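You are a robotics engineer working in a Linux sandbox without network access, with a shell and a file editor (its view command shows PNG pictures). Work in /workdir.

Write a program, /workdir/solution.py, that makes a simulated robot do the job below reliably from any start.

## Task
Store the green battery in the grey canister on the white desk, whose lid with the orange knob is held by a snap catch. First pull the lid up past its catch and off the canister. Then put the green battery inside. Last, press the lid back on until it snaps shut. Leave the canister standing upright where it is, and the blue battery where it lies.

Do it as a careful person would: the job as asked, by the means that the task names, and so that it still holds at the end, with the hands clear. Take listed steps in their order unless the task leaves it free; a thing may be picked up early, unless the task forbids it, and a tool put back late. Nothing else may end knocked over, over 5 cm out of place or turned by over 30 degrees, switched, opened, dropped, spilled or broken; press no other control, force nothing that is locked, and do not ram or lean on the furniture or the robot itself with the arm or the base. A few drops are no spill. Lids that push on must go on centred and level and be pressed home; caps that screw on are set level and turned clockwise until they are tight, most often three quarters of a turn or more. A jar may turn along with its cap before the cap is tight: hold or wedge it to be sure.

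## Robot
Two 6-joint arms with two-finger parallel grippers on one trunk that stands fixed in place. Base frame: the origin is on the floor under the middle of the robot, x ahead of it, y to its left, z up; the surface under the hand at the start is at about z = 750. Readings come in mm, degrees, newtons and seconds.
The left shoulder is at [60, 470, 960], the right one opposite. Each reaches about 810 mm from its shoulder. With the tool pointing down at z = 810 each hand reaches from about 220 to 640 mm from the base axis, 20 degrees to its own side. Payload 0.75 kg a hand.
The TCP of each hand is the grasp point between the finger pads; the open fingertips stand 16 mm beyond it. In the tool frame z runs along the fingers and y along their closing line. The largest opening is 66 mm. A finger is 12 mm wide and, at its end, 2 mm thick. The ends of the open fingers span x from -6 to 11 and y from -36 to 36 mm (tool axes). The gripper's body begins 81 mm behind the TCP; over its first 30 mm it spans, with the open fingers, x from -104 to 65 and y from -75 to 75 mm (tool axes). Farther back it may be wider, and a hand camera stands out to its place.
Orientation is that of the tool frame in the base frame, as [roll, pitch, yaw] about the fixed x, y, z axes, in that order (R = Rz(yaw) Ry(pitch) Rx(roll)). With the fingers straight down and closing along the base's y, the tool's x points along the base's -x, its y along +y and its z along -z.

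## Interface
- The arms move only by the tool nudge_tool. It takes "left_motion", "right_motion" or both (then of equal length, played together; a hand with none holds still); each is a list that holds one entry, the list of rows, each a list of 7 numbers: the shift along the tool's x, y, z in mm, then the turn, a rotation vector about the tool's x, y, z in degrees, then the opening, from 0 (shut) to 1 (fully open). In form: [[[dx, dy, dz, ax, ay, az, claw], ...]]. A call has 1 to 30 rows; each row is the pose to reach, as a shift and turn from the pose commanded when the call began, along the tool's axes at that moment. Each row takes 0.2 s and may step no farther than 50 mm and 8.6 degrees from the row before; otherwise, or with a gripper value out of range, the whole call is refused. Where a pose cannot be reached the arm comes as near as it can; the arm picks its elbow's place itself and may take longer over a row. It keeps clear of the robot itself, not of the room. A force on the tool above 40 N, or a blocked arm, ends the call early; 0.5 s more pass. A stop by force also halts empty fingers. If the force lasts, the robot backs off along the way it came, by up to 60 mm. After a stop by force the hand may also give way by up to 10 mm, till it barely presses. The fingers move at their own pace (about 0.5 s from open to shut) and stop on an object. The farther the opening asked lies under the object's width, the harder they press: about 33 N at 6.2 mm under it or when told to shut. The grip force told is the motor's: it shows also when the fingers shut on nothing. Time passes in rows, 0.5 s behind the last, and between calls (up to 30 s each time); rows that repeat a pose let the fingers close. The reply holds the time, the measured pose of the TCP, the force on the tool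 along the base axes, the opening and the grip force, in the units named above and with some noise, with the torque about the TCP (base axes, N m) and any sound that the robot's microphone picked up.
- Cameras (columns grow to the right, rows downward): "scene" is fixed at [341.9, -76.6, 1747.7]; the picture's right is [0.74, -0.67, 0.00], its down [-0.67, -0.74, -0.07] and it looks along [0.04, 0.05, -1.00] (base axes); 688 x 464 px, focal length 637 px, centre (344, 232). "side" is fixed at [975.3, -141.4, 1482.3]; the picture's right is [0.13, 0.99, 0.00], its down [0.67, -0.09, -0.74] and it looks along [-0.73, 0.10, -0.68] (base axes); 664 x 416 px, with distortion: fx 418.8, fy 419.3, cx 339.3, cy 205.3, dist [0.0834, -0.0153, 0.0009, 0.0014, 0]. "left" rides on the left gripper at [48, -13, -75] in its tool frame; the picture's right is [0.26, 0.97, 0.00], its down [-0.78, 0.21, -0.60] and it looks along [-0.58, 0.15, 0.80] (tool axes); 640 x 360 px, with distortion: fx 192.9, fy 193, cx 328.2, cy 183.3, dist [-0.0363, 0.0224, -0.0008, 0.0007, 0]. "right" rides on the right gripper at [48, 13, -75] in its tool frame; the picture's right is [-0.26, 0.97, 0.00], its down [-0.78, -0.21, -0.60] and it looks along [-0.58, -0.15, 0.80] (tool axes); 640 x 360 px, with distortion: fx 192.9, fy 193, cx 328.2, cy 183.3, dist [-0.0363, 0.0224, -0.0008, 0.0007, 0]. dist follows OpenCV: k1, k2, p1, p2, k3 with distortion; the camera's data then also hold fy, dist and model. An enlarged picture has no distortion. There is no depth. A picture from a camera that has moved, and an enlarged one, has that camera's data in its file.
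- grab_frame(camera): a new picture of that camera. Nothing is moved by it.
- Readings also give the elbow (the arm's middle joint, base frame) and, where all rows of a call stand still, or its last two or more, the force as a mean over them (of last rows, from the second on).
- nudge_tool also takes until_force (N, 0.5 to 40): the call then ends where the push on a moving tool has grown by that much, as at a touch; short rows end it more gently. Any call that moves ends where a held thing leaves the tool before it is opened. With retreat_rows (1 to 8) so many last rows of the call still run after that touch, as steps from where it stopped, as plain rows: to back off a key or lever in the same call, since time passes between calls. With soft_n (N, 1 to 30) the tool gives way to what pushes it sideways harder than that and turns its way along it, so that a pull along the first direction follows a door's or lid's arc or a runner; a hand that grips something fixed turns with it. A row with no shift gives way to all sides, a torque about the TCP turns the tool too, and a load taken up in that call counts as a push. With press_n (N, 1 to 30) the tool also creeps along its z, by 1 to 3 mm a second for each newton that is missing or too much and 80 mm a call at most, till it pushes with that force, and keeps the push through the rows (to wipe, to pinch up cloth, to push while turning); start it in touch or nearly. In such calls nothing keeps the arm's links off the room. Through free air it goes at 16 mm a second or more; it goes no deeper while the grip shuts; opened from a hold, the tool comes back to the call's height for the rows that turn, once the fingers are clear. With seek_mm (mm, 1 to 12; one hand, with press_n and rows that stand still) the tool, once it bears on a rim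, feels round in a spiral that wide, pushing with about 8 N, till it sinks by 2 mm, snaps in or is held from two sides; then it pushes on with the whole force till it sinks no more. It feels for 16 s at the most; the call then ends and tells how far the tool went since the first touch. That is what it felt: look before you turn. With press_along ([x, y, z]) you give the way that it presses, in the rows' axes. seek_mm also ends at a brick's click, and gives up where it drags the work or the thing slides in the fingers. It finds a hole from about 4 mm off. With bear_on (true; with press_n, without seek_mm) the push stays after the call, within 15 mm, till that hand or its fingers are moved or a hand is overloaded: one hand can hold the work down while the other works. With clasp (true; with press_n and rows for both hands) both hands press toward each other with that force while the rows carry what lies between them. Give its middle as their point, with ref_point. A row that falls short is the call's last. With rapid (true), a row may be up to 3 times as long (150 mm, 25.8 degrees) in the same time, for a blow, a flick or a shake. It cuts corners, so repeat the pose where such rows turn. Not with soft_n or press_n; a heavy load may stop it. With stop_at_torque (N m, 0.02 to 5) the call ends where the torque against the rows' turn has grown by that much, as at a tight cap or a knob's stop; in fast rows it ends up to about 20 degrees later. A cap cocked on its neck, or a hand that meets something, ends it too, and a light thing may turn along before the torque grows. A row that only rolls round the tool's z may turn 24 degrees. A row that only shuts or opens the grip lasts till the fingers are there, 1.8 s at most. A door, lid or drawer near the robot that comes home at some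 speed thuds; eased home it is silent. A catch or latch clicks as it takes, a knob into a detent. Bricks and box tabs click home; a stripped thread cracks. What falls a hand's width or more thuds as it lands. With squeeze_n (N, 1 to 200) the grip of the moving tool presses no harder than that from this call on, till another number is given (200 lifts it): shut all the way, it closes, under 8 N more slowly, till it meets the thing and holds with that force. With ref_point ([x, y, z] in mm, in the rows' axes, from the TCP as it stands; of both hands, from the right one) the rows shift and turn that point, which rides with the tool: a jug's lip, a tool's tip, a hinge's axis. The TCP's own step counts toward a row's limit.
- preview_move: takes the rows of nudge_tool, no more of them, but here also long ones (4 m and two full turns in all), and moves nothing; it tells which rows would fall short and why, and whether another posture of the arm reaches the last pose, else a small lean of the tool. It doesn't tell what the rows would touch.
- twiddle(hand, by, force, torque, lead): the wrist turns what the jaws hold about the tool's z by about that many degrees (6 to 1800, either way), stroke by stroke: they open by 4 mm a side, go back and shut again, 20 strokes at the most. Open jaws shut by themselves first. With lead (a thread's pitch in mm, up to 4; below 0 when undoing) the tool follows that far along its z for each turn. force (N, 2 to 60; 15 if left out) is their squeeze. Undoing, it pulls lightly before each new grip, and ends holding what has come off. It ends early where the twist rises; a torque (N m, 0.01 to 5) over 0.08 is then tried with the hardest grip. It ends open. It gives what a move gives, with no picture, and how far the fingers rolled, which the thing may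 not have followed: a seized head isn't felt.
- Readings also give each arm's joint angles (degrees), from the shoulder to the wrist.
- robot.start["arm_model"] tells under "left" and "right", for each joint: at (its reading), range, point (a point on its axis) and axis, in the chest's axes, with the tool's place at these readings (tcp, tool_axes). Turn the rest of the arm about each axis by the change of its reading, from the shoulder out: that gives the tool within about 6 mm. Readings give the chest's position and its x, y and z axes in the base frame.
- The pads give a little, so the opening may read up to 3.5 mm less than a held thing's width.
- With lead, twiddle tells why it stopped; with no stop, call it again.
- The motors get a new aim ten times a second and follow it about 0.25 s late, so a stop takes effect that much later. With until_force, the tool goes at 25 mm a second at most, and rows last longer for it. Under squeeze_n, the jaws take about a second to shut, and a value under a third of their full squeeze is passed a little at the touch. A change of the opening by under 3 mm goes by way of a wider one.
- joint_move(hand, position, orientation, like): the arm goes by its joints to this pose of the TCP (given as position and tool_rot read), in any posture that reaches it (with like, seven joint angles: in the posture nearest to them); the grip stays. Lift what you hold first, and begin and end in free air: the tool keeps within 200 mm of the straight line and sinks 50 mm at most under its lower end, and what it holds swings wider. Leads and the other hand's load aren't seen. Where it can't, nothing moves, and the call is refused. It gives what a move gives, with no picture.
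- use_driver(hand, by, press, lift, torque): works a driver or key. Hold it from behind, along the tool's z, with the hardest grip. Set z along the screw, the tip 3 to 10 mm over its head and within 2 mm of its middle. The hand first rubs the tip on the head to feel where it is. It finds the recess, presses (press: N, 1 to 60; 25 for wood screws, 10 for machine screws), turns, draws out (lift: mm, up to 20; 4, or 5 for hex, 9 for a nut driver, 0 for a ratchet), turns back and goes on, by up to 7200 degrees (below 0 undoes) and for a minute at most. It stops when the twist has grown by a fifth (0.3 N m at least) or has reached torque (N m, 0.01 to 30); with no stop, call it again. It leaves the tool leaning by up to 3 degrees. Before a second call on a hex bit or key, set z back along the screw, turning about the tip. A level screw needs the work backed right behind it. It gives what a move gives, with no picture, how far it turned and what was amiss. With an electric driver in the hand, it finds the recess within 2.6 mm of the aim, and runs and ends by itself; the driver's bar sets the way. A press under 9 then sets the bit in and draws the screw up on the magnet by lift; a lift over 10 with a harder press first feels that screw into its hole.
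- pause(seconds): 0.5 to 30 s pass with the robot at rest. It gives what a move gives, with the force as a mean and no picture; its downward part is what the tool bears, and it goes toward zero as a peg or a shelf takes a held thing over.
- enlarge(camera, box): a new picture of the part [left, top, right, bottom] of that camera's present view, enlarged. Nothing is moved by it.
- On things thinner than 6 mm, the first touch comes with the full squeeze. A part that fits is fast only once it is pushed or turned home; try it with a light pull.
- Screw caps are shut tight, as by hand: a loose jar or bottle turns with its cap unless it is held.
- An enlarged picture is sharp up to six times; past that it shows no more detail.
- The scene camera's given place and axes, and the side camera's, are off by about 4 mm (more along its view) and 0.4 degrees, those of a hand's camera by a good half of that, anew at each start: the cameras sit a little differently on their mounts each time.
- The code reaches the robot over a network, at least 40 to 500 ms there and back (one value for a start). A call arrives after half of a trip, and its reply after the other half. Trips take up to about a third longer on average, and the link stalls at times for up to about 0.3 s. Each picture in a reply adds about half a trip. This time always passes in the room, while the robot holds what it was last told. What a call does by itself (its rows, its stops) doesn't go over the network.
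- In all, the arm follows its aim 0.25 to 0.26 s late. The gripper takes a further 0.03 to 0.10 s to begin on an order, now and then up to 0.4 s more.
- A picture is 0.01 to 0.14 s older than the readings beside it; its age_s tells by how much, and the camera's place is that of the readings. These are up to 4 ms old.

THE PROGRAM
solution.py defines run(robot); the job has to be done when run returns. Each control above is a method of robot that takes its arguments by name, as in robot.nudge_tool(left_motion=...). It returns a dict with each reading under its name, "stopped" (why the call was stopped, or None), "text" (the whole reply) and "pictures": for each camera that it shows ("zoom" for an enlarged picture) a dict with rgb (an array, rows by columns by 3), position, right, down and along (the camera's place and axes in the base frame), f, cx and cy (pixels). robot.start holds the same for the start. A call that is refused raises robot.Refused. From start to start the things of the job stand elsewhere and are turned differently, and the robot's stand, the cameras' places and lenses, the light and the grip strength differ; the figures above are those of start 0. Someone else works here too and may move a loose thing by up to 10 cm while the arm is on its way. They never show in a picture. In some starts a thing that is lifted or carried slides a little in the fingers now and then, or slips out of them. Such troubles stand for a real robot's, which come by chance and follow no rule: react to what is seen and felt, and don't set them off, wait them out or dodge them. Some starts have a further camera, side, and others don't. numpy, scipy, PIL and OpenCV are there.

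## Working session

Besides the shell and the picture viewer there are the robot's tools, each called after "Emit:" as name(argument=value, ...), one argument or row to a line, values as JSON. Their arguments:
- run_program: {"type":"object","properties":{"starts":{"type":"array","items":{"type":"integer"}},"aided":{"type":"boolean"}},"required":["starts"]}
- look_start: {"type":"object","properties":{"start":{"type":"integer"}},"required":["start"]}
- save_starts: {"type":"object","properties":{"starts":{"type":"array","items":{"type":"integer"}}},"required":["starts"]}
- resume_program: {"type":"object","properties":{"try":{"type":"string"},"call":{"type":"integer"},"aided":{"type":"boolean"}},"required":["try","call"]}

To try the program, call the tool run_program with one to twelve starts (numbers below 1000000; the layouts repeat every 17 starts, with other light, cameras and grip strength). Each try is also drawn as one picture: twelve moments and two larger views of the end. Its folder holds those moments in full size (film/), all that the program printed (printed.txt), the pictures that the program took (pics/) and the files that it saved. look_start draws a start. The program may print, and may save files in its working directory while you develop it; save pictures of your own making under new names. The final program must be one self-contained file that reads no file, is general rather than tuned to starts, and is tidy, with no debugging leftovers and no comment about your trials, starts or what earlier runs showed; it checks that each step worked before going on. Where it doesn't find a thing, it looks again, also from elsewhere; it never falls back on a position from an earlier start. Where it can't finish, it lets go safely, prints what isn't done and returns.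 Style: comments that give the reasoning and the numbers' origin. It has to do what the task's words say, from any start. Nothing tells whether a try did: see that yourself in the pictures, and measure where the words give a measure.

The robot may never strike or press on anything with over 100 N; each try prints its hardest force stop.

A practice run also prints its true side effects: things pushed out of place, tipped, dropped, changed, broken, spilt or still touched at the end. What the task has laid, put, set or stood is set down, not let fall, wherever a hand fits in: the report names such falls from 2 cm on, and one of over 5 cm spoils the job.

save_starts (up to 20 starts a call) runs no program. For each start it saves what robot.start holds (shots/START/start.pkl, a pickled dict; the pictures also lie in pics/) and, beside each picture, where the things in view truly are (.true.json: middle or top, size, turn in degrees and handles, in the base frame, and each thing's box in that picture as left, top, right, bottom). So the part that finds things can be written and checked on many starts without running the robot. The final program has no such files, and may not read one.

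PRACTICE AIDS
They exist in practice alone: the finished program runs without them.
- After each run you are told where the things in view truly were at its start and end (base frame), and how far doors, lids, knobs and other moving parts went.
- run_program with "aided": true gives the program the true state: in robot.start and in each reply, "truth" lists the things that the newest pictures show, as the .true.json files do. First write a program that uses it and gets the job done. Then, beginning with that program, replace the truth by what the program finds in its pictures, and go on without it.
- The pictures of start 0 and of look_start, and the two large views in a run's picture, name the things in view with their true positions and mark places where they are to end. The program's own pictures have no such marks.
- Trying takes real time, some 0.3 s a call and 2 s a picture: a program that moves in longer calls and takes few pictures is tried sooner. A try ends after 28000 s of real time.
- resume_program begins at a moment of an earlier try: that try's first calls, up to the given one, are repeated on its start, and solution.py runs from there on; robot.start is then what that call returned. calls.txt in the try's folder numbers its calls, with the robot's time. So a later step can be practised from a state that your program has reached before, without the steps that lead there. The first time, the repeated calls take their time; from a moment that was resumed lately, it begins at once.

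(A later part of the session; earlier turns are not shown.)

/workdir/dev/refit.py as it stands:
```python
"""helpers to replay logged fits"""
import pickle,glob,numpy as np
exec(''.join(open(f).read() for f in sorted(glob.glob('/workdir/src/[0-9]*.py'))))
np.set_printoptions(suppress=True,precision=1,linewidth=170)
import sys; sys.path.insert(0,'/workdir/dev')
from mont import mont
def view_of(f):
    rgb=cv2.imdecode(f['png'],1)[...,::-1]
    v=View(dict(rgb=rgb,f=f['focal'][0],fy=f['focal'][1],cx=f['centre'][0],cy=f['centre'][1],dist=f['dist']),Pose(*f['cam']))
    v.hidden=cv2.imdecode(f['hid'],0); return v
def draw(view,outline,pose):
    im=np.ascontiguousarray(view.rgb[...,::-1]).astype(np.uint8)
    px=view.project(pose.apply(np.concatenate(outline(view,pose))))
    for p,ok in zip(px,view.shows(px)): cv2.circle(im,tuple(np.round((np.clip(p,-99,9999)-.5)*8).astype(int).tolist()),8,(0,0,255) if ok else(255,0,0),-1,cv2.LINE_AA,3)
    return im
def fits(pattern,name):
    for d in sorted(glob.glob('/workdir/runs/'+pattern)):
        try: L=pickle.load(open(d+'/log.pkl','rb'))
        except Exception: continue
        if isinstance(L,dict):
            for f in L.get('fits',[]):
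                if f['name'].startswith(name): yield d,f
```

View /workdir/runs/019_start4/film.png

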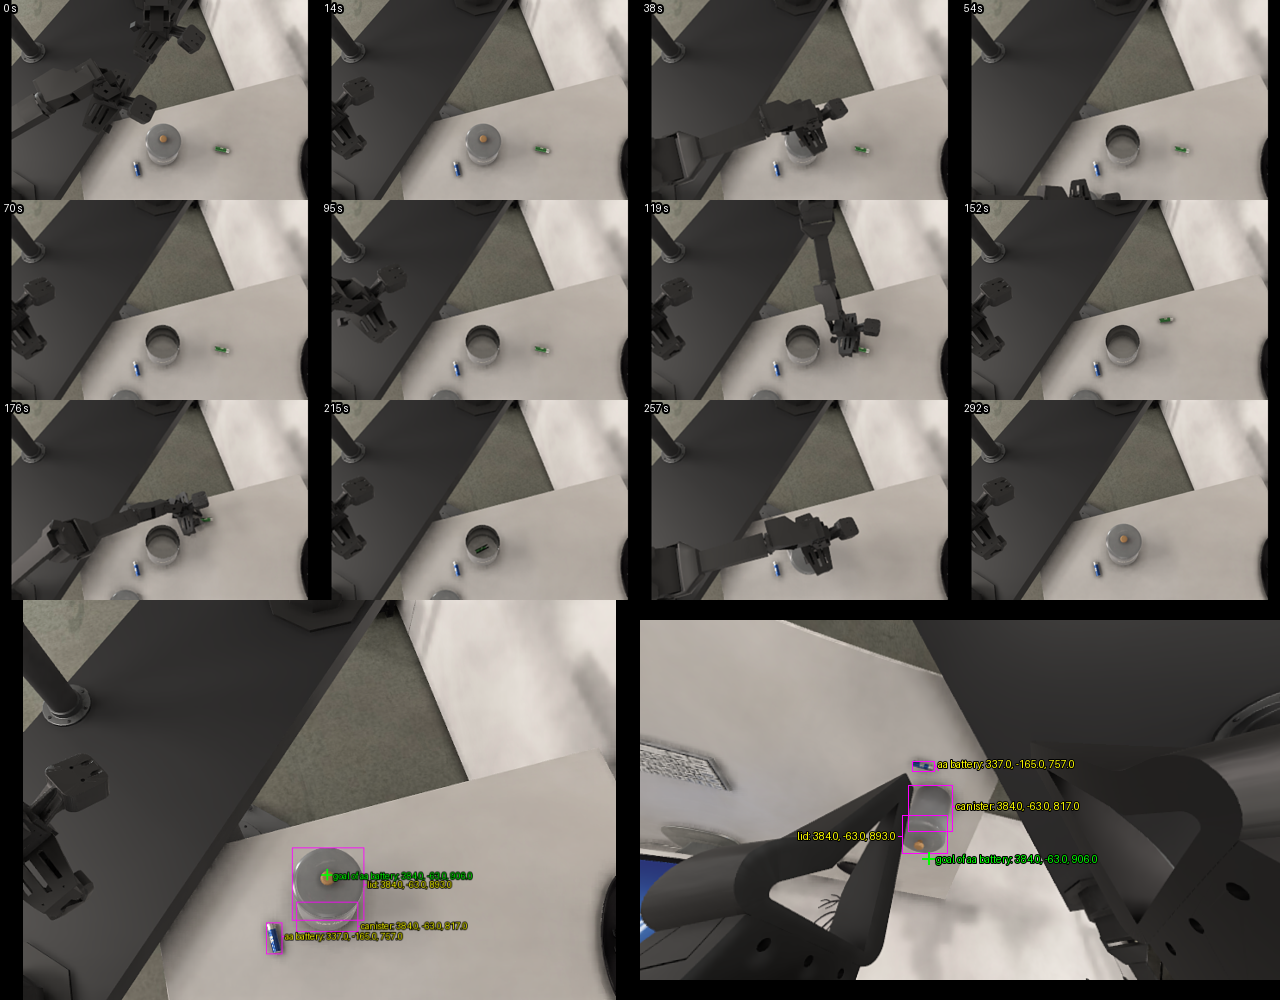

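Emit:
run_program(
  starts=[1003,2058,3112,4167,5221,6276,7330,8385,9439,10494,20548,30603],
)

```text
start 1003: the program ran to its end; ended at 169 s after 123 calls; force stops 0; side effects: none; picture: runs/020_start1003/film.png
truly, at the start (base frame, mm): canister middle [433.0, -62.0, 817.0], turned -67.0 degrees; aa battery middle [592.0, -67.0, 757.0], turned -172.0 degrees; lid middle [433.0, -62.0, 893.0], turned -67.0 degrees; aa battery middle [259.0, -290.0, 757.0], turned -45.0 degrees
truly, at the end (base frame, mm): canister middle [437.0, -61.0, 817.0], turned -65.0 degrees; aa battery middle [441.0, -53.0, 761.0], turned -128.0 degrees; aa battery middle [259.0, -290.0, 757.0], turned -45.0 degrees; lid middle [437.0, -61.0, 893.0], turned -66.0 degrees
truly, parts that move: ctrl key slides from 0 (shut) to 2 (open) mm: -0 at the start, -0 to -0 on the way, -0 at the end; shift key slides from 0 (shut) to 2 (open) mm: -0 at the start, -0 to -0 on the way, -0 at the end; caps key slides from 0 (shut) to 2 (open) mm: -0 at the start, -0 to -0 on the way, -0 at the end; tab key slides from 0 (shut) to 2 (open) mm: -0 at the start, -0 to -0 on the way, -0 at the end; esc key slides from 0 (shut) to 2 (open) mm: -0 at the start, -0 to -0 on the way, -0 at the end; alt key slides from 0 (shut) to 2 (open) mm: -0 at the start, -0 to -0 on the way, -0 at the end; one key slides from 0 (shut) to 2 (open) mm: -0 at the start, -0 to -0 on the way, -0 at the end; letter a key slides from 0 (shut) to 2 (open) mm: -0 at the start, -0 to -0 on the way, -0 at the end
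#22 'pop'}; #116 'snap'}; #123 Done: the green battery is in the canister and the lid has snapped shut.

start 2058: the program ran to its end; ended at 163 s after 118 calls; force stops 0; side effects: none; picture: runs/020_start2058/film.png
truly, at the start (base frame, mm): canister middle [294.0, -88.0, 817.0], turned 63.0 degrees; aa battery middle [521.0, 36.0, 757.0], turned -81.0 degrees; lid middle [294.0, -88.0, 893.0], turned 63.0 degrees; aa battery middle [231.0, -192.0, 757.0], turned -45.0 degrees
truly, at the end (base frame, mm): canister middle [296.0, -86.0, 817.0], turned 63.0 degrees; aa battery middle [293.0, -95.0, 761.0], turned -119.0 degrees; lid middle [296.0, -86.0, 893.0], turned 63.0 degrees; aa battery middle [231.0, -192.0, 757.0], turned -45.0 degrees
#22 'pop'}; #111 'snap'}; #118 Done: the green battery is in the canister and the lid has snapped shut.

start 3112: the program ran to its end; ended at 198 s after 121 calls; force stops 0; side effects: none; picture: runs/020_start3112/film.png
truly, at the start (base frame, mm): canister middle [294.0, -88.0, 817.0], turned 63.0 degrees; aa battery middle [521.0, 36.0, 757.0], turned -81.0 degrees; lid middle [294.0, -88.0, 893.0], turned 63.0 degrees; aa battery middle [231.0, -192.0, 757.0], turned -45.0 degrees
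truly, at the end (base frame, mm): canister middle [294.0, -87.0, 817.0], turned 62.0 degrees; aa battery middle [295.0, -89.0, 761.0], turned -120.0 degrees; lid middle [294.0, -87.0, 893.0], turned 63.0 degrees; aa battery middle [231.0, -192.0, 757.0], turned -45.0 degrees
#21 'pop'}; #114 'snap'}; #121 Done: the green battery is in the canister and the lid has snapped shut.

start 4167: the program ran to its end; ended at 184 s after 122 calls; force stops 0; side effects: none; picture: runs/020_start4167/film.png
truly, at the start (base frame, mm): canister middle [296.0, -7.0, 817.0], turned -35.0 degrees; aa battery middle [587.0, -41.0, 757.0], turned 15.0 degrees; lid middle [296.0, -7.0, 893.0], turned -35.0 degrees; aa battery middle [246.0, -207.0, 757.0], turned -45.0 degrees
truly, at the end (base frame, mm): canister middle [297.0, -7.0, 817.0], turned -34.0 degrees; aa battery middle [296.0, -9.0, 761.0], turned 64.0 degrees; aa battery middle [246.0, -207.0, 757.0], turned -45.0 degrees; lid middle [297.0, -7.0, 893.0], turned -35.0 degrees
#21 'pop'}; #115 'snap'}; #122 Done: the green battery is in the canister and the lid has snapped shut.

start 5221: the program ran to its end; ended at 208 s after 116 calls; force stops 0; side effects: none; picture: runs/020_start5221/film.png
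truly, at the start (base frame, mm): canister middle [296.0, -7.0, 817.0], turned -35.0 degrees; aa battery middle [587.0, -41.0, 757.0], turned 15.0 degrees; lid middle [296.0, -7.0, 893.0], turned -35.0 degrees; aa battery middle [246.0, -207.0, 757.0], turned -45.0 degrees
truly, at the end (base frame, mm): canister middle [303.0, -6.0, 817.0], turned -34.0 degrees; aa battery middle [296.0, -13.0, 761.0], turned 64.0 degrees; aa battery middle [246.0, -207.0, 757.0], turned -45.0 degrees; lid middle [302.0, -5.0, 892.0], turned -35.0 degrees
#21 'pop'}; #109 'snap'}; #116 Done: the green battery is in the canister and the lid has snapped shut.

start 6276: the program ran to its end; ended at 187 s after 115 calls; force stops 0; side effects: none; picture: runs/020_start6276/film.png
truly, at the start (base frame, mm): canister middle [236.0, 65.0, 817.0], turned -177.0 degrees; aa battery middle [308.0, 289.0, 757.0], turned 76.0 degrees
truly, at the end (base frame, mm): canister middle [241.0, 65.0, 817.0], turned -176.0 degrees; aa battery middle [244.0, 60.0, 761.0], turned 113.0 degrees; lid middle [241.0, 65.0, 893.0], turned -177.0 degrees
truly, parts that move: ctrl key slides from 0 (shut) to 2 (open) mm: -0 at the start, -0 to -0 on the way, -0 at the end; shift key slides from 0 (shut) to 2 (open) mm: -0 at the start, -0 to -0 on the way, -0 at the end; caps key slides from 0 (shut) to 2 (open) mm: -0 at the start, -0 to -0 on the way, -0 at the end; tab key slides from 0 (shut) to 2 (open) mm: -0 at the start, -0 to -0 on the way, -0 at the end; esc key slides from 0 (shut) to 2 (open) mm: -0 at the start, -0 to -0 on the way, -0 at the end; alt key slides from 0 (shut) to 2 (open) mm: -0 at the start, -0 to -0 on the way, -0 at the end; letter a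 key slides from 0 (shut) to 2 (open) mm: -0 at the start, -0 to -0 on the way, -0 at the end; one key slides from 0 (shut) to 2 (open) mm: -0 at the start, -0 to -0 on the way, -0 at the end
#21 'pop'}; #108 'snap'}; #115 Done: the green battery is in the canister and the lid has snapped shut.

start 7330: the program ran to its end; ended at 197 s after 137 calls; force stops 0; side effects: none; picture: runs/020_start7330/film.png
truly, at the start (base frame, mm): canister middle [236.0, 65.0, 817.0], turned -177.0 degrees; aa battery middle [308.0, 289.0, 757.0], turned 76.0 degrees
truly, at the end (base frame, mm): canister middle [236.0, 64.0, 817.0], turned -176.0 degrees; aa battery middle [233.0, 64.0, 761.0], turned 111.0 degrees; lid middle [236.0, 64.0, 893.0], turned -178.0 degrees
truly, parts that move: ctrl key slides from 0 (shut) to 2 (open) mm: -0 at the start, -0 to -0 on the way, -0 at the end; esc key slides from 0 (shut) to 2 (open) mm: -0 at the start, -0 to -0 on the way, -0 at the end; caps key slides from 0 (shut) to 2 (open) mm: -0 at the start, -0 to -0 on the way, -0 at the end; tab key slides from 0 (shut) to 2 (open) mm: -0 at the start, -0 to -0 on the way, -0 at the end; shift key slides from 0 (shut) to 2 (open) mm: -0 at the start, -0 to -0 on the way, -0 at the end; one key slides from 0 (shut) to 2 (open) mm: -0 at the start, -0 to -0 on the way, -0 at the end; letter q key slides from 0 (shut) to 2 (open) mm: -0 at the start, -0 to -0 on the way, -0 at the end; letter a key slides from 0 (shut) to 2 (open) mm: -0 at the start, -0 to -0 on the way, -0 at the end
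#20 'pop'}; #59 Trouble: the left arm's move ended early: the battery slipped out of the fingers.
#130 'snap'}; #137 Done: the green battery is in the canister and the lid has snapped shut.

start 8385: the program ran to its end; ended at 248 s after 143 calls; force stops 0; side effects: none; picture: runs/020_start8385/film.png
truly, at the start (base frame, mm): canister middle [383.0, -63.0, 817.0], turned 46.0 degrees; aa battery middle [562.0, 39.0, 757.0], turned -162.0 degrees; lid middle [383.0, -63.0, 893.0], turned 46.0 degrees; aa battery middle [337.0, -165.0, 757.0], turned -45.0 degrees
truly, at the end (base frame, mm): canister middle [382.0, -62.0, 817.0], turned 48.0 degrees; aa battery middle [377.0, -62.0, 761.0], turned -120.0 degrees; lid middle [382.0, -62.0, 893.0], turned 45.0 degrees; aa battery middle [337.0, -165.0, 757.0], turned -45.0 degrees
truly, parts that move: ctrl key slides from 0 (shut) to 2 (open) mm: -0 at the start, -0 to -0 on the way, -0 at the end; shift key slides from 0 (shut) to 2 (open) mm: -0 at the start, -0 to -0 on the way, -0 at the end; caps key slides from 0 (shut) to 2 (open) mm: -0 at the start, -0 to -0 on the way, -0 at the end; tab key slides from 0 (shut) to 2 (open) mm: -0 at the start, -0 to -0 on the way, -0 at the end; esc key slides from 0 (shut) to 2 (open) mm: -0 at the start, -0 to -0 on the way, -0 at the end; alt key slides from 0 (shut) to 2 (open) mm: -0 at the start, -0 to -0 on the way, -0 at the end; letter a key slides from 0 (shut) to 2 (open) mm: -0 at the start, -0 to -0 on the way, -0 at the end; letter z key slides from 0 (shut) to 2 (open) mm: -0 at the start, -0 to -0 on the way, -0 at the end
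#19 'pop'}; #136 'snap'}; #143 Done: the green battery is in the canister and the lid has snapped shut.

start 9439: the program ran to its end; ended at 241 s after 147 calls; force stops 0; side effects: none; picture: runs/020_start9439/film.png
truly, at the start (base frame, mm): canister middle [383.0, -63.0, 817.0], turned 46.0 degrees; aa battery middle [562.0, 39.0, 757.0], turned -162.0 degrees; lid middle [383.0, -63.0, 893.0], turned 46.0 degrees; aa battery middle [337.0, -165.0, 757.0], turned -45.0 degrees
truly, at the end (base frame, mm): canister middle [383.0, -58.0, 817.0], turned 47.0 degrees; aa battery middle [382.0, -52.0, 761.0], turned -122.0 degrees; lid middle [383.0, -58.0, 893.0], turned 48.0 degrees; aa battery middle [337.0, -165.0, 757.0], turned -45.0 degrees
truly, parts that move: ctrl key slides from 0 (shut) to 2 (open) mm: -0 at the start, -0 to -0 on the way, -0 at the end; shift key slides from 0 (shut) to 2 (open) mm: -0 at the start, -0 to -0 on the way, -0 at the end; caps key slides from 0 (shut) to 2 (open) mm: -0 at the start, -0 to -0 on the way, -0 at the end; tab key slides from 0 (shut) to 2 (open) mm: -0 at the start, -0 to -0 on the way, -0 at the end; esc key slides from 0 (shut) to 2 (open) mm: -0 at the start, -0 to -0 on the way, -0 at the end; alt key slides from 0 (shut) to 2 (open) mm: -0 at the start, -0 to -0 on the way, -0 at the end; letter a key slides from 0 (shut) to 2 (open) mm: -0 at the start, -0 to -0 on the way, -0 at the end; one key slides from 0 (shut) to 2 (open) mm: -0 at the start, -0 to -0 on the way, -0 at the end
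#21 'pop'}; #140 'snap'}; #147 Done: the green battery is in the canister and the lid has snapped shut.

start 10494: the program ran to its end; ended at 240 s after 171 calls; force stops 0; side effects: none; picture: runs/020_start10494/film.png
truly, at the start (base frame, mm): canister middle [327.0, -132.0, 817.0], turned 21.0 degrees; aa battery middle [531.0, -57.0, 757.0], turned -14.0 degrees; lid middle [327.0, -132.0, 893.0], turned 21.0 degrees; aa battery middle [353.0, -313.0, 757.0], turned -45.0 degrees
truly, at the end (base frame, mm): canister middle [329.0, -124.0, 817.0], turned 23.0 degrees; aa battery middle [318.0, -126.0, 761.0], turned 57.0 degrees; lid middle [329.0, -124.0, 893.0], turned 21.0 degrees; aa battery middle [353.0, -313.0, 757.0], turned -45.0 degrees
truly, parts that move: ctrl key slides from 0 (shut) to 2 (open) mm: -0 at the start, -0 to -0 on the way, -0 at the end; shift key slides from 0 (shut) to 2 (open) mm: -0 at the start, -0 to -0 on the way, -0 at the end; caps key slides from 0 (shut) to 2 (open) mm: -0 at the start, -0 to -0 on the way, -0 at the end; tab key slides from 0 (shut) to 2 (open) mm: -0 at the start, -0 to -0 on the way, -0 at the end; esc key slides from 0 (shut) to 2 (open) mm: -0 at the start, -0 to -0 on the way, -0 at the end; alt key slides from 0 (shut) to 2 (open) mm: -0 at the start, -0 to -0 on the way, -0 at the end; one key slides from 0 (shut) to 2 (open) mm: -0 at the start, -0 to -0 on the way, -0 at the end; letter a key slides from 0 (shut) to 2 (open) mm: -0 at the start, -0 to -0 on the way, -0 at the end
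#24 'pop'}; #61 'thud'}; #62 Trouble: the right arm's move ended early: the battery slipped out of the fingers.
#68 Trouble: there is no clear way for the left arm.
#73 Trouble: there is no clear way for the left arm.
#78 Trouble: there is no clear way for the left arm.
#83 Trouble: there is no clear way for the left arm.
#88 Trouble: there is no clear way for the left arm.
#93 Trouble: there is no clear way for the left arm.
#164 'snap'}; #171 Done: the green battery is in the canister and the lid has snapped shut.

start 20548: the program ran to its end; ended at 183 s after 119 calls; force stops 0; side effects: none; picture: runs/020_start20548/film.png
truly, at the start (base frame, mm): canister middle [337.0, 0.0, 817.0], turned 5.0 degrees; aa battery middle [547.0, 20.0, 757.0], turned -176.0 degrees; lid middle [337.0, 0.0, 893.0], turned 5.0 degrees; aa battery middle [333.0, -169.0, 757.0], turned -45.0 degrees
truly, at the end (base frame, mm): canister middle [338.0, 4.0, 817.0], turned 5.0 degrees; aa battery middle [335.0, -7.0, 761.0], turned 119.0 degrees; lid middle [338.0, 4.0, 893.0], turned 5.0 degrees; aa battery middle [333.0, -169.0, 757.0], turned -45.0 degrees
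truly, parts that move: esc key slides from 0 (shut) to 2 (open) mm: -0 at the start, -0 to -0 on the way, -0 at the end; tab key slides from 0 (shut) to 2 (open) mm: -0 at the start, -0 to -0 on the way, -0 at the end; ctrl key slides from 0 (shut) to 2 (open) mm: -0 at the start, -0 to -0 on the way, -0 at the end; caps key slides from 0 (shut) to 2 (open) mm: -0 at the start, -0 to -0 on the way, -0 at the end; shift key slides from 0 (shut) to 2 (open) mm: -0 at the start, -0 to -0 on the way, -0 at the end
#22 'pop'}; #112 'snap'}; #119 Done: the green battery is in the canister and the lid has snapped shut.

start 30603: the program ran to its end; ended at 170 s after 117 calls; force stops 0; side effects: none; picture: runs/020_start30603/film.png
truly, at the start (base frame, mm): canister middle [236.0, 65.0, 817.0], turned -177.0 degrees; aa battery middle [308.0, 289.0, 757.0], turned 76.0 degrees; lid middle [236.0, 65.0, 893.0], turned -177.0 degrees
truly, at the end (base frame, mm): canister middle [236.0, 63.0, 817.0], turned -176.0 degrees; aa battery middle [237.0, 60.0, 761.0], turned 110.0 degrees; lid middle [236.0, 63.0, 893.0], turned -177.0 degrees
truly, parts that move: ctrl key slides from 0 (shut) to 2 (open) mm: -0 at the start, -0 to -0 on the way, -0 at the end; shift key slides from 0 (shut) to 2 (open) mm: -0 at the start, -0 to -0 on the way, -0 at the end; caps key slides from 0 (shut) to 2 (open) mm: -0 at the start, -0 to -0 on the way, -0 at the end; tab key slides from 0 (shut) to 2 (open) mm: -0 at the start, -0 to -0 on the way, -0 at the end; esc key slides from 0 (shut) to 2 (open) mm: -0 at the start, -0 to -0 on the way, -0 at the end; alt key slides from 0 (shut) to 2 (open) mm: -0 at the start, -0 to -0 on the way, -0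 at the end; one key slides from 0 (shut) to 2 (open) mm: -0 at the start, -0 to -0 on the way, -0 at the end; letter a key slides from 0 (shut) to 2 (open) mm: -0 at the start, -0 to -0 on the way, -0 at the end
#110 'snap'}; #117 Done: the green battery is in the canister and the lid has snapped shut.
```

```bash
cd /workdir && sed -n '/>> store_cell/,/>> put_lid_on/p' runs/020_start10494/trace.txt | cut -c1-170 | grep -v "fit cell.*share 0\.[0-7]" | head -120; sed -n 55,70p runs/020_start10494/calls.txt | cut -c1-200
```

```text
#43 t56 >> store_cell
#46 t63 fit lid p [ 517.2 -242.4  867. ] d [ -4.9 -10.1  -6.7] axis [ 4.1 13.5 55.5] share 0.37 
#46 t63 fit lid p [ 507.5 -245.8  755.8] d [1.2 1.  5.8] axis [-0.7 -0.4 57.3] share 0.98 
#47 t63 fit rim p [ 329.1 -130.4  873.2] d [ -4.4   0.6 -11.8] axis [-0.5 -1.1 57.3] share 1.00 
#48 t63 fit rim p [ 330.5 -130.4  877.1] d [-3.6 -0.  -7.9] axis [ 0.2 -0.9 57.3] share 1.00 
#49 t63 << choose_grip right -15 40 4 fall 37 [542.6 -55.6 757. ] [ 53.  61.  55. -44.  55.  93.]
#52 t76 fit fingers p [ 2.1 -1.   1.5] d [ 2.1 -1.   1.5] axis [ 0.  -0.  57.3] share 0.82 
#54 t76 << level [531.5 -51.8 760.4] skew [-1.4 -0.8  0. ]
#54 t76 << choose_grip right -15 44 0 fall 37 [531.5 -51.8 760.4] [ 55.  62.  53. -49.  60.  95.]
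#55 settle True rounds 0 [ 0.1 -0.7  0.5] -> [ 0.1 -0.7  0.5] [ 0.1  0.2 -0.2] q [ 55.  60.  54. -48.  61.  93.]
#56 t80 fit cell p [530.1 -52.1 759.7] d [-5.3  1.9  2.1] axis [-55.4  14.4  -0.9] share 0.82 
#56 t80 fit cell p [530.1 -52.1 759.7] d [-0.1 -0.1 -0.7] axis [-55.4  14.4  -1. ] share 0.83 
#56 t80 fit cell p [530.  -52.1 759.7] d [ 5.4 -2.4 -3.7] axis [-55.4  14.4  -0.9] share 0.83 
#56 t80 << level [529.6 -52.  759.5] skew [-1.4  0.1 -0. ]
#58 settle True rounds 1 [1.1 0.3 1.7] -> [-0.4  0.1 -0.2] [0.1 0.1 0.1] q [ 55.  62.  54. -50.  59.  96.]
#59 grip right (0,) -> 13.2
#60 t87 >> lower_cell_in right
#61 nudge_tool {'stopped': 'stopped in row 19 (right hand): the held thing left the tool; the commanded pose is now the measured one', 'heard': 'thud'}
Trouble: the right arm's move ended early: the battery slipped out of the fingers.
#62 t93 >> free_hands
#62 t93 >> store_cell
#65 t98 fit lid p [ 517.1 -242.3  868.2] d [ -5.  -10.   -5.5] axis [ 5.8 12.3 55.7] share 0.37 
#65 t98 fit lid p [ 507.5 -245.8  756. ] d [1.2 1.  6. ] axis [-0.7 -0.4 57.3] share 0.98 
#66 t98 fit rim p [ 329.2 -130.5  873.8] d [ -4.3  -0.2 -11.2] axis [-0.7 -1.2 57.3] share 1.00 
#67 t98 fit rim p [ 330.4 -130.5  877.1] d [-3.8  0.1 -7.9] axis [ 0.2 -0.9 57.3] share 1.00 
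#68 t98 << choose_grip left -46 52 0 fall 68 [404.7 -43.8 757. ] [-60.  47.  94. -43. -16.  33.]
Trouble: there is no clear way for the left arm.
#68 t98 >> free_hands
#68 t98 >> store_cell
#70 t98 fit lid p [ 518.3 -242.5  871.4] d [ -3.7 -10.2  -2.3] axis [ 7.4 15.4 54.7] share 0.38 
#70 t98 fit lid p [ 507.5 -245.8  755.8] d [1.3 1.  5.8] axis [-0.7 -0.4 57.3] share 0.98 
#71 t98 fit rim p [ 329.2 -130.6  873.9] d [ -4.2  -0.1 -11.1] axis [-0.8 -1.3 57.3] share 1.00 
#72 t98 fit rim p [ 330.4 -130.5  877.1] d [-3.8  0.1 -7.9] axis [ 0.3 -0.9 57.3] share 1.00 
#73 t98 << choose_grip left -46 52 0 fall 68 [404.8 -43.8 757. ] [-60.  47.  94. -43. -16.  33.]
Trouble: there is no clear way for the left arm.
#73 t98 >> free_hands
#73 t98 >> store_cell
#75 t98 fit lid p [ 514.7 -241.5  864.6] d [-7.4 -9.2 -9.1] axis [ 8.1 11.  55.6] share 0.36 
#75 t98 fit lid p [ 507.5 -245.8  755.7] d [1.3 1.  5.7] axis [-0.7 -0.4 57.3] share 0.98 
#76 t98 fit rim p [ 329.2 -130.5  873.9] d [ -4.2  -0.1 -11.1] axis [-0.7 -1.2 57.3] share 1.00 
#77 t98 fit rim p [ 330.4 -130.5  877. ] d [-2.8  0.1 -8. ] axis [ 0.2 -0.9 57.3] share 1.00 
#78 t98 << choose_grip left -46 52 0 fall 68 [404.6 -43.7 757. ] [-60.  47.  94. -44. -16.  34.]
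Trouble: there is no clear way for the left arm.
#78 t98 >> free_hands
#78 t98 >> store_cell
#80 t98 fit lid p [ 518.  -241.   865.8] d [-4.  -8.7 -7.9] axis [ 2.5 11.5 56.1] share 0.30 
#80 t98 fit lid p [ 507.5 -245.8  755.9] d [1.2 1.  5.9] axis [-0.7 -0.4 57.3] share 0.98 
#81 t98 fit rim p [ 329.2 -130.5  873.9] d [ -4.2  -0.1 -11.1] axis [-0.7 -1.2 57.3] share 1.00 
#82 t98 fit rim p [ 330.4 -130.5  877.1] d [-2.8  0.1 -7.9] axis [ 0.3 -0.9 57.3] share 1.00 
#83 t98 << choose_grip left -46 52 0 fall 68 [404.9 -44.  757. ] [-60.  47.  94. -43. -16.  33.]
Trouble: there is no clear way for the left arm.
#83 t98 >> free_hands
#83 t98 >> store_cell
#85 t98 fit lid p [ 515.9 -240.3  860.6] d [ -6.1  -8.  -13.1] axis [ 4.8  9.4 56.3] share 0.31 
#85 t98 fit lid p [ 507.5 -245.8  755.9] d [1.3 1.  5.9] axis [-0.7 -0.4 57.3] share 0.97 
#86 t98 fit rim p [ 329.3 -130.6  874. ] d [ -4.1  -0.1 -11. ] axis [-0.8 -1.3 57.3] share 1.00 
#87 t98 fit rim p [ 330.4 -130.5  877. ] d [-2.9  0.1 -8. ] axis [ 0.2 -0.9 57.3] share 1.00 
#88 t98 << choose_grip left -46 52 0 fall 68 [404.6 -43.7 757. ] [-60.  47.  94. -44. -16.  34.]
Trouble: there is no clear way for the left arm.
#88 t98 >> free_hands
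#88 t98 >> store_cell
#90 t98 fit lid p [ 511.7 -238.5  865.3] d [-10.3  -6.2  -8.4] axis [14.3 10.2 54.5] share 0.36 
#90 t98 fit lid p [ 507.5 -245.8  755.9] d [1.3 1.1 5.9] axis [-0.7 -0.4 57.3] share 0.98 
#91 t98 fit rim p [ 329.2 -130.5  874. ] d [ -4.1  -0.1 -11. ] axis [-0.8 -1.3 57.3] share 1.00 
#92 t98 fit rim p [ 330.4 -130.5  877. ] d [-2.9  0.1 -8. ] axis [ 0.2 -0.9 57.3] share 1.00 
#93 t98 << choose_grip left -46 52 0 fall 68 [404.7 -43.8 757. ] [-60.  47.  94. -43. -16.  33.]
Trouble: there is no clear way for the left arm.
#93 t98 >> free_hands
#93 t98 >> store_cell
#95 t98 fit lid p [ 515.2 -242.6  861.2] d [ -6.9 -10.3 -12.5] axis [ 7.5 15.7 54.6] share 0.36 
#95 t98 fit lid p [ 507.5 -245.8  755.8] d [1.3 1.  5.8] axis [-0.7 -0.4 57.3] share 0.97 
#96 t98 fit rim p [ 329.2 -130.5  873.9] d [ -4.1  -0.1 -11.1] axis [-0.7 -1.2 57.3] share 1.00 
#97 t98 fit rim p [ 330.4 -130.5  877.1] d [-2.8  0.1 -7.9] axis [ 0.2 -0.9 57.3] share 1.00 
#98 t98 << choose_grip right -47 52 20 fall 32 [404.8 -43.8 757. ] [ 70.  66.  52. -52.  84. 144.]
#101 t134 fit fingers p [ 2.2 -0.9  1.3] d [ 2.2 -0.9  1.3] axis [ 0.  -0.  57.3] share 0.82 
#103 t134 fit cell p [395.7 -37.8 759.6] d [-4.8  5.3  3.5] axis [-42.   39.   -0.1] share 0.83 
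#103 t134 fit cell p [395.7 -37.8 759.6] d [-1.3  1.   0.2] axis [-41.9  39.   -0.1] share 0.88 
#103 t134 fit cell p [395.7 -37.7 759.6] d [ 2.5 -3.5 -3.4] axis [-41.9  39.   -0.1] share 0.88 
#103 t134 << level [395.7 -37.7 759.6] skew [-1.4  0.2  0. ]
#103 t134 << choose_grip right -43 48 12 fall 34 [395.7 -37.7 759.6] [ 70.  64.  53. -48.  82. 134.]
#104 settle True rounds 0 [-1.6 -0.1 -0.1] -> [-1.6 -0.1 -0.1] [ 0.2  0.2 -0.2] q [ 70.  62.  54. -47.  83. 133.]
#105 t138 fit cell p [394.3 -38.6 760.3] d [-1.3 -0.9  0.7] axis [-41.9  39.1   0.1] share 0.91 
#105 t138 << level [394.4 -38.7 760.4] skew [-1.4  0.1 -0. ]
#106 settle True rounds 0 [-0.5  0.3  0.2] -> [-0.5  0.3  0.2] [-0.   0.4 -0.3] q [ 70.  64.  53. -47.  83. 134.]
#107 grip right (0,) -> 13.1
#108 t144 >> lower_cell_in right
#111 t153 fit rim p [ 327.  -131.3  881.5] d [-0.4  0.1 -3.5] axis [ 0.3  1.8 57.3] share 1.00 
#112 t153 fit rim p [ 326.9 -131.3  882.1] d [-0.   0.  -2.9] axis [-0.4  1.5 57.3] share 1.00 
#113 t153 fit rim p [ 327.  -131.3  882.3] d [0.1 0.  0.1] axis [-0.2  1.4 57.3] share 1.00 
#113 t153 << level [ 326.7 -129.3  882.3] skew [-2.5 -0.9  0. ]
#115 t155 fit rim p [ 326.6 -129.4  882. ] d [-0.1 -0.1 -0.2] axis [-0.5 -0.2 57.3] share 1.00 
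#115 t155 << level [ 325.9 -129.6  882. ] skew [-2.8 -0.5 -0. ]
#117 t158 fit rim p [ 326.8 -131.2  883. ] d [-0.1  0.5  1. ] axis [ 0.   0.  57.3] share 0.93 
#121 settle True rounds 3 [0.2 1.5 1.6] -> [-0.6 -0.5 -0.4] [-0.4  0.4 -0.2] q [53. 24. 96. -3. 61.  3.]
#123 settle True rounds 1 [1.5 1.3 1.7] -> [-0.6 -0.  -1. ] [ 0.   0.1 -0.3] q [53. 28. 99. -3. 54.  4.]
#124 grip right (18,) -> 18.1
#127 t173 << cell_inside True
#127 t173 >> put_lid_on
55 79.8 s nudge_tool
56 80.0 s enlarge
57 82.7 s nudge_tool
58 83.9 s nudge_tool
59 85.2 s nudge_tool
60 87.3 s nudge_tool
61 91.9 s nudge_tool
62 92.8 s joint_move
63 98.1 s nudge_tool
64 98.3 s grab_frame
65 98.7 s enlarge
66 99.3 s enlarge
67 99.8 s enlarge
68 100.3 s grab_frame
69 101.7 s grab_frame
70 102.1 s enlarge
```

View /workdir/runs/020_start10494/film.png

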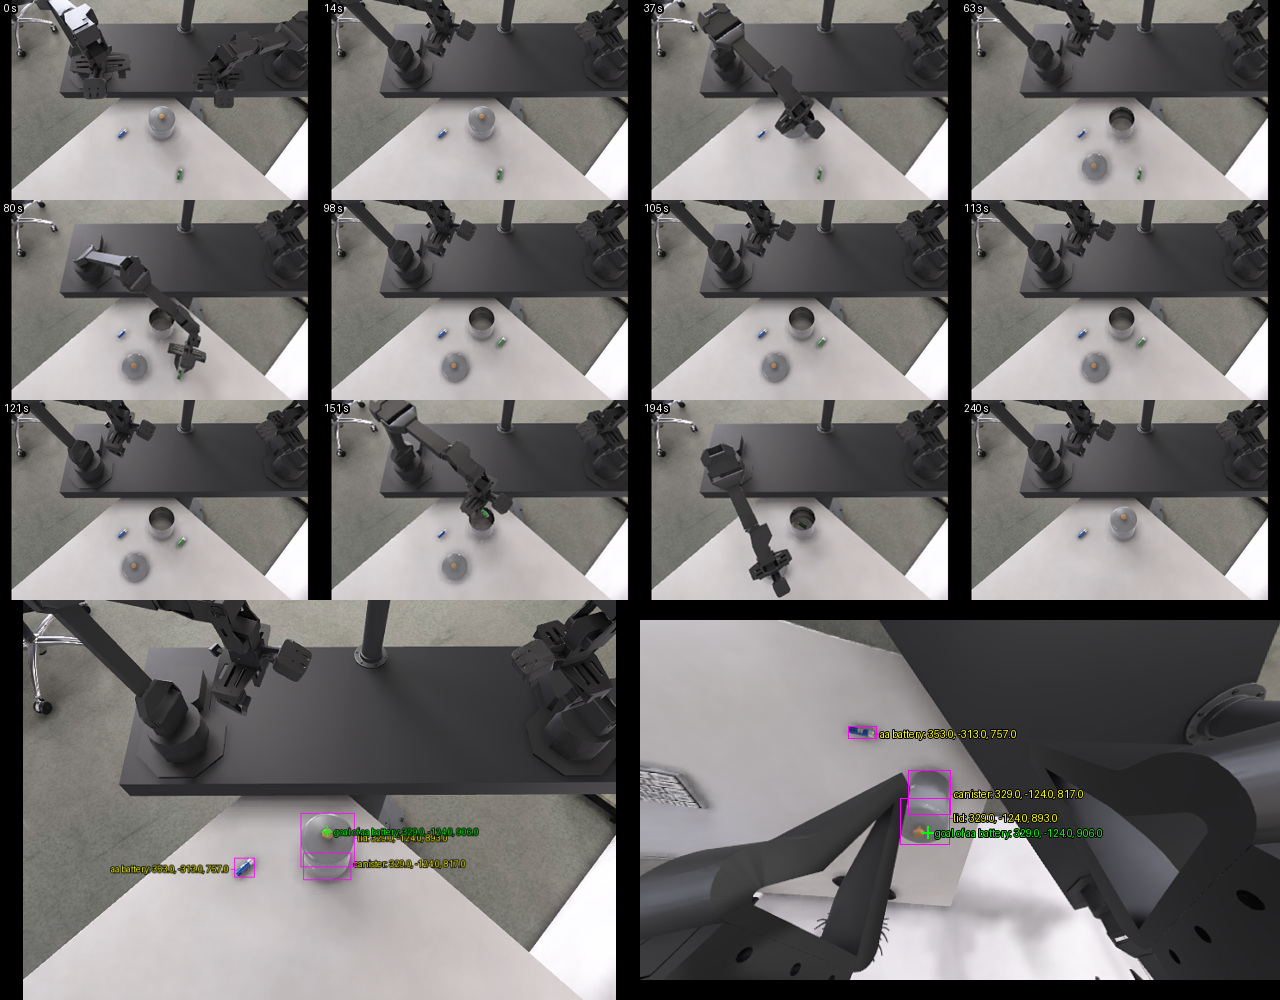

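```bash
cd /workdir && cat dev/t10.py dev/x_slip.py; for s in 020_start10494 020_start7330 017_start2 017_start13 020_start30603; do echo == $s; awk '/grip .* \(0,\)/{h=1} /grip .* \((44|32|18|28),\)/{h=0} h&&/fit lid/{print}' runs/$s/trace.txt | cut -c1-110 | head -12; done; nproc
```

```text
exec(open('dev/refit.py').read())
import json,time
class R: pass
ims=[]
for s in range(17,34):
    r=R(); r.start=pickle.load(open(glob.glob(f'runs/01[56]_start{s}/parked.pkl')[0],'rb'))
    arms=[Arm(r,'left',[]),Arm(r,'right',[])]; room=Room(arms)
    v=View(r.start['pictures']['scene']); lid=find_lid(v,[RIM_Z-SKIRT],4,4); c=find_cell(v,'green',lid.p)
    room.lid=Pose(at_height(lid.p,RIM_Z-SKIRT)); room.can=room.lid.p+UP*SKIRT; room.green=c; room.blue=find_cell(v,'blue',room.can)
    near=min(arms,key=lambda a:length(room.can-a.shoulder)); near.camera.shoot=lambda *a:r.start['pictures'][near.side]; h=near.look()
    room.desk=Desk(v,h,[room.can,c.p])
    arm,spot=room.lid_spot()
    room.lid=Pose(spot); cost,grip=room.cell_grip(c)
    t=time.time(); st=room.cell_spot(grip) or Pose([0,0,0]); print(round(time.time()-t,1),st.p[:2].round(),end=' ')
    print(s%17,room.can[:2].round(),'canlean',[lid_lean(a,[room.can]) for a in arms],'grip',round(cost,1),grip.arm.side,round(grip.yaw),grip.lean,grip.roll,'fall %.1f'%room.fall(grip),'| lid',arm.side,spot[:2].round(),lid_lean(arm,[spot,room.can]),round(room.desk.room_at(spot)),'q can',arm.solve(knob_grip(arm,room.can,lid_lean(arm,[spot,room.can]))).round(),room.blue is not None)
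    px=v.project(room.desk.points)
    im=np.where(v.shows(px)[...,None],sample(v.rgb,px),0.8*sample(h.rgb,h.project(room.desk.points)))[...,::-1].astype(np.uint8).copy(); im[room.desk.room>0,0]//=2
    im=cv2.resize(im,None,fx=2,fy=2)
    P=lambda p:tuple(((p-room.desk.points[0,0])[:2]/2).astype(int).tolist())
    cv2.circle(im,P(spot),28,(0,0,255),1); cv2.line(im,P(st.p),P(st.p-st.axis*200),(255,0,255),2); g_=grip.at(c.p); cv2.line(im,P(g_.p),P(g_.p-g_.axis*200),(255,0,0),2)
    ims.append(im[::-1].copy())
mont(ims,'view/a.png',6,0.65)
def run(robot):
    def pics(tag):
        r=robot.enlarge(camera='right',box=[200,60,440,195]); cv2.imwrite(f'p_{tag}_r.png',r['pictures']['zoom']['rgb'][...,::-1])
        v=View(robot.grab_frame(camera='side')['pictures']['side']); r=robot.enlarge(camera='side',box=v.box_round(ball(np.array([575,-45,775.]),50))); cv2.imwrite(f'p_{tag}_s.png',r['pictures']['zoom']['rgb'][...,::-1])
        _bi.print(tag,_truth())
    pics(0)
    R=Rotation.from_euler('xyz',robot.start['right_tool_rot'],degrees=True).as_matrix()
    for k in range(1,4):
        r=robot.nudge_tool(right_motion=[[[*(R.T@UP*6*j).tolist(),0,0,0,0] for j in range(1,5)]]); _bi.print(r['right_position'],r['right_grip_width'],r['right_finger_force']); pics(k)
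== 020_start10494
#23 t31 fit lid p [ 327.5 -131.   870.6] d [-0.3 -0.2 -0.2] axis [-0.2 -0.2 57.3] share 0.90 
#26 t36 fit lid p [ 326.  -132.4  910.7] d [0. 0. 0.] axis [ 0.1  0.4 57.3] share 0.91 
#28 t37 fit lid p [ 365.3 -163.   914.6] d [0.  0.2 0.5] axis [-0.2 -0.3 57.3] share 0.93 
#31 t39 fit lid p [ 365.4 -164.5  913.8] d [0. 0. 0.] axis [-0.1  0.3 57.3] share 0.95 
#33 t43 fit lid p [ 497.7 -248.6  914.8] d [-0.  -0.2 -0.6] axis [ 0.5  0.7 57.3] share 1.00 
#65 t98 fit lid p [ 517.1 -242.3  868.2] d [ -5.  -10.   -5.5] axis [ 5.8 12.3 55.7] share 0.37 
#65 t98 fit lid p [ 507.5 -245.8  756. ] d [1.2 1.  6. ] axis [-0.7 -0.4 57.3] share 0.98 
#70 t98 fit lid p [ 518.3 -242.5  871.4] d [ -3.7 -10.2  -2.3] axis [ 7.4 15.4 54.7] share 0.38 
#70 t98 fit lid p [ 507.5 -245.8  755.8] d [1.3 1.  5.8] axis [-0.7 -0.4 57.3] share 0.98 
#75 t98 fit lid p [ 514.7 -241.5  864.6] d [-7.4 -9.2 -9.1] axis [ 8.1 11.  55.6] share 0.36 
#75 t98 fit lid p [ 507.5 -245.8  755.7] d [1.3 1.  5.7] axis [-0.7 -0.4 57.3] share 0.98 
#80 t98 fit lid p [ 518.  -241.   865.8] d [-4.  -8.7 -7.9] axis [ 2.5 11.5 56.1] share 0.30 
== 020_start7330
#21 t28 fit lid p [235.5  61.9 873.3] d [-0.2  0.2 -0.2] axis [-0.1  0.3 57.3] share 0.97 
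#24 t32 fit lid p [235.5  62.5 912.9] d [ 0.1 -0.2  0. ] axis [ 0.1  0.1 57.3] share 0.97 
#26 t33 fit lid p [280.2  81.8 915.7] d [-0.  -0.   0.1] axis [ 0.2 -0.1 57.3] share 0.97 
#29 t35 fit lid p [280.7  81.9 915.8] d [0. 0. 0.] axis [ 0.1 -0.1 57.3] share 0.98 
#31 t40 fit lid p [496.9 249.  913.6] d [ 1.4  2.8 -1.7] axis [-2.3 -4.3 57.1] share 1.00 
#64 t90 fit lid p [438.4 248.1 870.7] d [ 1.2  6.2 -3. ] axis [12.4 -3.6 55.8] share 0.47 
#64 t90 fit lid p [494.4 250.2 766.3] d [-9.1 -1.  16.3] axis [ 0.6 -0.2 57.3] share 0.92 
#115 t161 fit lid p [497.9 244.5 750.2] d [-0.5  0.1 -1.2] axis [ 0.7  1.1 57.3] share 0.97 
#118 t166 fit lid p [492.6 246.7 913. ] d [ 0.1 -0.1  1.1] axis [-0.6 -0.  57.3] share 1.00 
#120 t171 fit lid p [277.9  86.1 915.2] d [-0.2 -0.   0.1] axis [ 0.2 -0.4 57.3] share 0.97 
#123 t175 fit lid p [225.   85.4 902.8] d [ 0.1 -0.   0. ] axis [-4.2  9.1 56.4] share 0.97 
#131 t185 fit lid p [234.2  61.5 873.7] d [-0.6  1.  -0.2] axis [ 0.8 -1.3 57.3] share 0.97 
== 017_start2
#20 t30 fit lid p [294.5  -5.9 870.4] d [-0.5 -0.3 -0.4] axis [ 0.1 -0.6 57.3] share 0.98 can [295, -7, 818] t
#22 t34 fit lid p [293.3  -7.5 906.6] d [0.1 0.  0.1] axis [ 0.4  0.1 57.3] share 0.98 can [294, -8, 817] t0 y
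#26 t44 fit lid p [ 413.4 -179.5  784.8] d [ 0.2 -0.1 -0.1] axis [-0.2 -0.1 57.3] share 1.00 can [294, -8, 817
#57 t98 fit lid p [ 430.9 -173.4  866. ] d [-9.6  1.3 -7.7] axis [10.2 -3.  56.3] share 0.36 can [294, -8, 817
#57 t98 fit lid p [ 416.2 -178.2  753.1] d [1.1 0.2 3.1] axis [-0.6 -0.1 57.3] share 0.96 
#76 t132 fit lid p [ 431.  -179.6  864.6] d [-9.5 -4.9 -9.1] axis [13.8  7.9 55.1] share 0.34 can [294, -8, 81
#76 t132 fit lid p [ 416.2 -178.2  753. ] d [1.1 0.2 3. ] axis [-0.6 -0.1 57.3] share 0.97 
#123 t210 fit lid p [ 414.3 -178.4  750.2] d [-0.3 -0.1 -0.1] axis [ 0.  -0.8 57.3] share 1.00 can [295, -8, 8
#126 t219 fit lid p [338.2 -31.8 911.7] d [-0.2  0.1  0.9] axis [-0.5 -0.1 57.3] share 0.93 can [295, -8, 817]
#129 t224 fit lid p [284.2 -29.3 897.6] d [-0.  -0.1 -0.5] axis [-4.1 -7.5 56.7] share 0.98 can [295, -8, 817]
#140 t240 fit lid p [295.4  -4.8 871.4] d [-0.  -0.2  0.1] axis [-0.1 -0.2 57.3] share 0.96 can [296, -6, 817]
== 017_start13
#20 t25 fit lid p [327.4 -90.3 872.6] d [-0.1 -0.2 -0.2] axis [-0.2 -0.4 57.3] share 0.97 
#22 t28 fit lid p [327.3 -92.  912.3] d [0.1 0.1 0. ] axis [ 0.   0.3 57.3] share 0.96 can [327, -91, 817] t0 
#26 t36 fit lid p [ 479.5 -291.9  783.6] d [ 0.2 -0.  -0.2] axis [ 0.  -0.1 57.3] share 1.00 can [327, -91, 81
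#58 t83 fit lid p [ 476.  -269.5  866.1] d [-8.  -8.7 -7.6] axis [10.2  9.3 55.6] share 0.27 can [327, -91, 81
#58 t83 fit lid p [ 477.9 -286.1  747.8] d [ 0.2 -0.  -2.2] axis [-0.5 -0.5 57.3] share 0.99 
#110 t150 fit lid p [ 481.1 -291.9  751.3] d [-0.4 -1.1  0.3] axis [ 0.1  0.  57.3] share 0.99 can [327, -91, 
#113 t158 fit lid p [ 366.7 -121.5  911. ] d [-0.3  0.1  0.6] axis [ 0.  -0.1 57.3] share 0.96 can [327, -91, 
#116 t162 fit lid p [ 313.7 -111.5  903.5] d [ 0.  -0.1 -0.3] axis [-5.5 -7.7 56.5] share 0.97 can [327, -91, 
#123 t172 fit lid p [327.7 -90.8 872.8] d [-0.2 -0.2  0.1] axis [-0.   0.2 57.3] share 0.94 can [329, -89, 817
== 020_start30603
#22 t29 fit lid p [234.7  61.8 873.8] d [-1.   0.2  0.3] axis [ 0.2  0.8 57.3] share 0.95 
#25 t33 fit lid p [233.2  65.8 914.1] d [ 0.  -0.   0.1] axis [ 0.1 -0.3 57.3] share 0.96 
#27 t34 fit lid p [278.   84.1 916.1] d [ 0.  -0.1  0.4] axis [ 0.2 -0.  57.3] share 0.93 
#30 t36 fit lid p [277.   84.5 916.3] d [ 0. -0.  0.] axis [ 0.1 -0.3 57.3] share 0.95 
#32 t39 fit lid p [430.7 170.4 914.9] d [ 0.1  0.2 -0.3] axis [ 0.4 -0.7 57.3] share 0.94 
#95 t134 fit lid p [432.9 167.2 751.1] d [0.3 0.3 0.1] axis [-0.   0.8 57.3] share 0.97 
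#98 t139 fit lid p [428.  169.8 914.5] d [0.  0.  0.4] axis [ 0.1 -0.5 57.3] share 0.99 
#100 t143 fit lid p [278.7  85.1 914.7] d [-0.1 -0.1  0.3] axis [ 0.1  0.3 57.3] share 0.96 
#103 t147 fit lid p [225.2  86.2 903.7] d [ 0.1  0.  -0. ] axis [-4.2  9.  56.4] share 0.93 
#111 t158 fit lid p [234.3  60.6 873.7] d [-0.4  0.7 -0.3] axis [ 0.3 -0.7 57.3] share 0.97 
2
```

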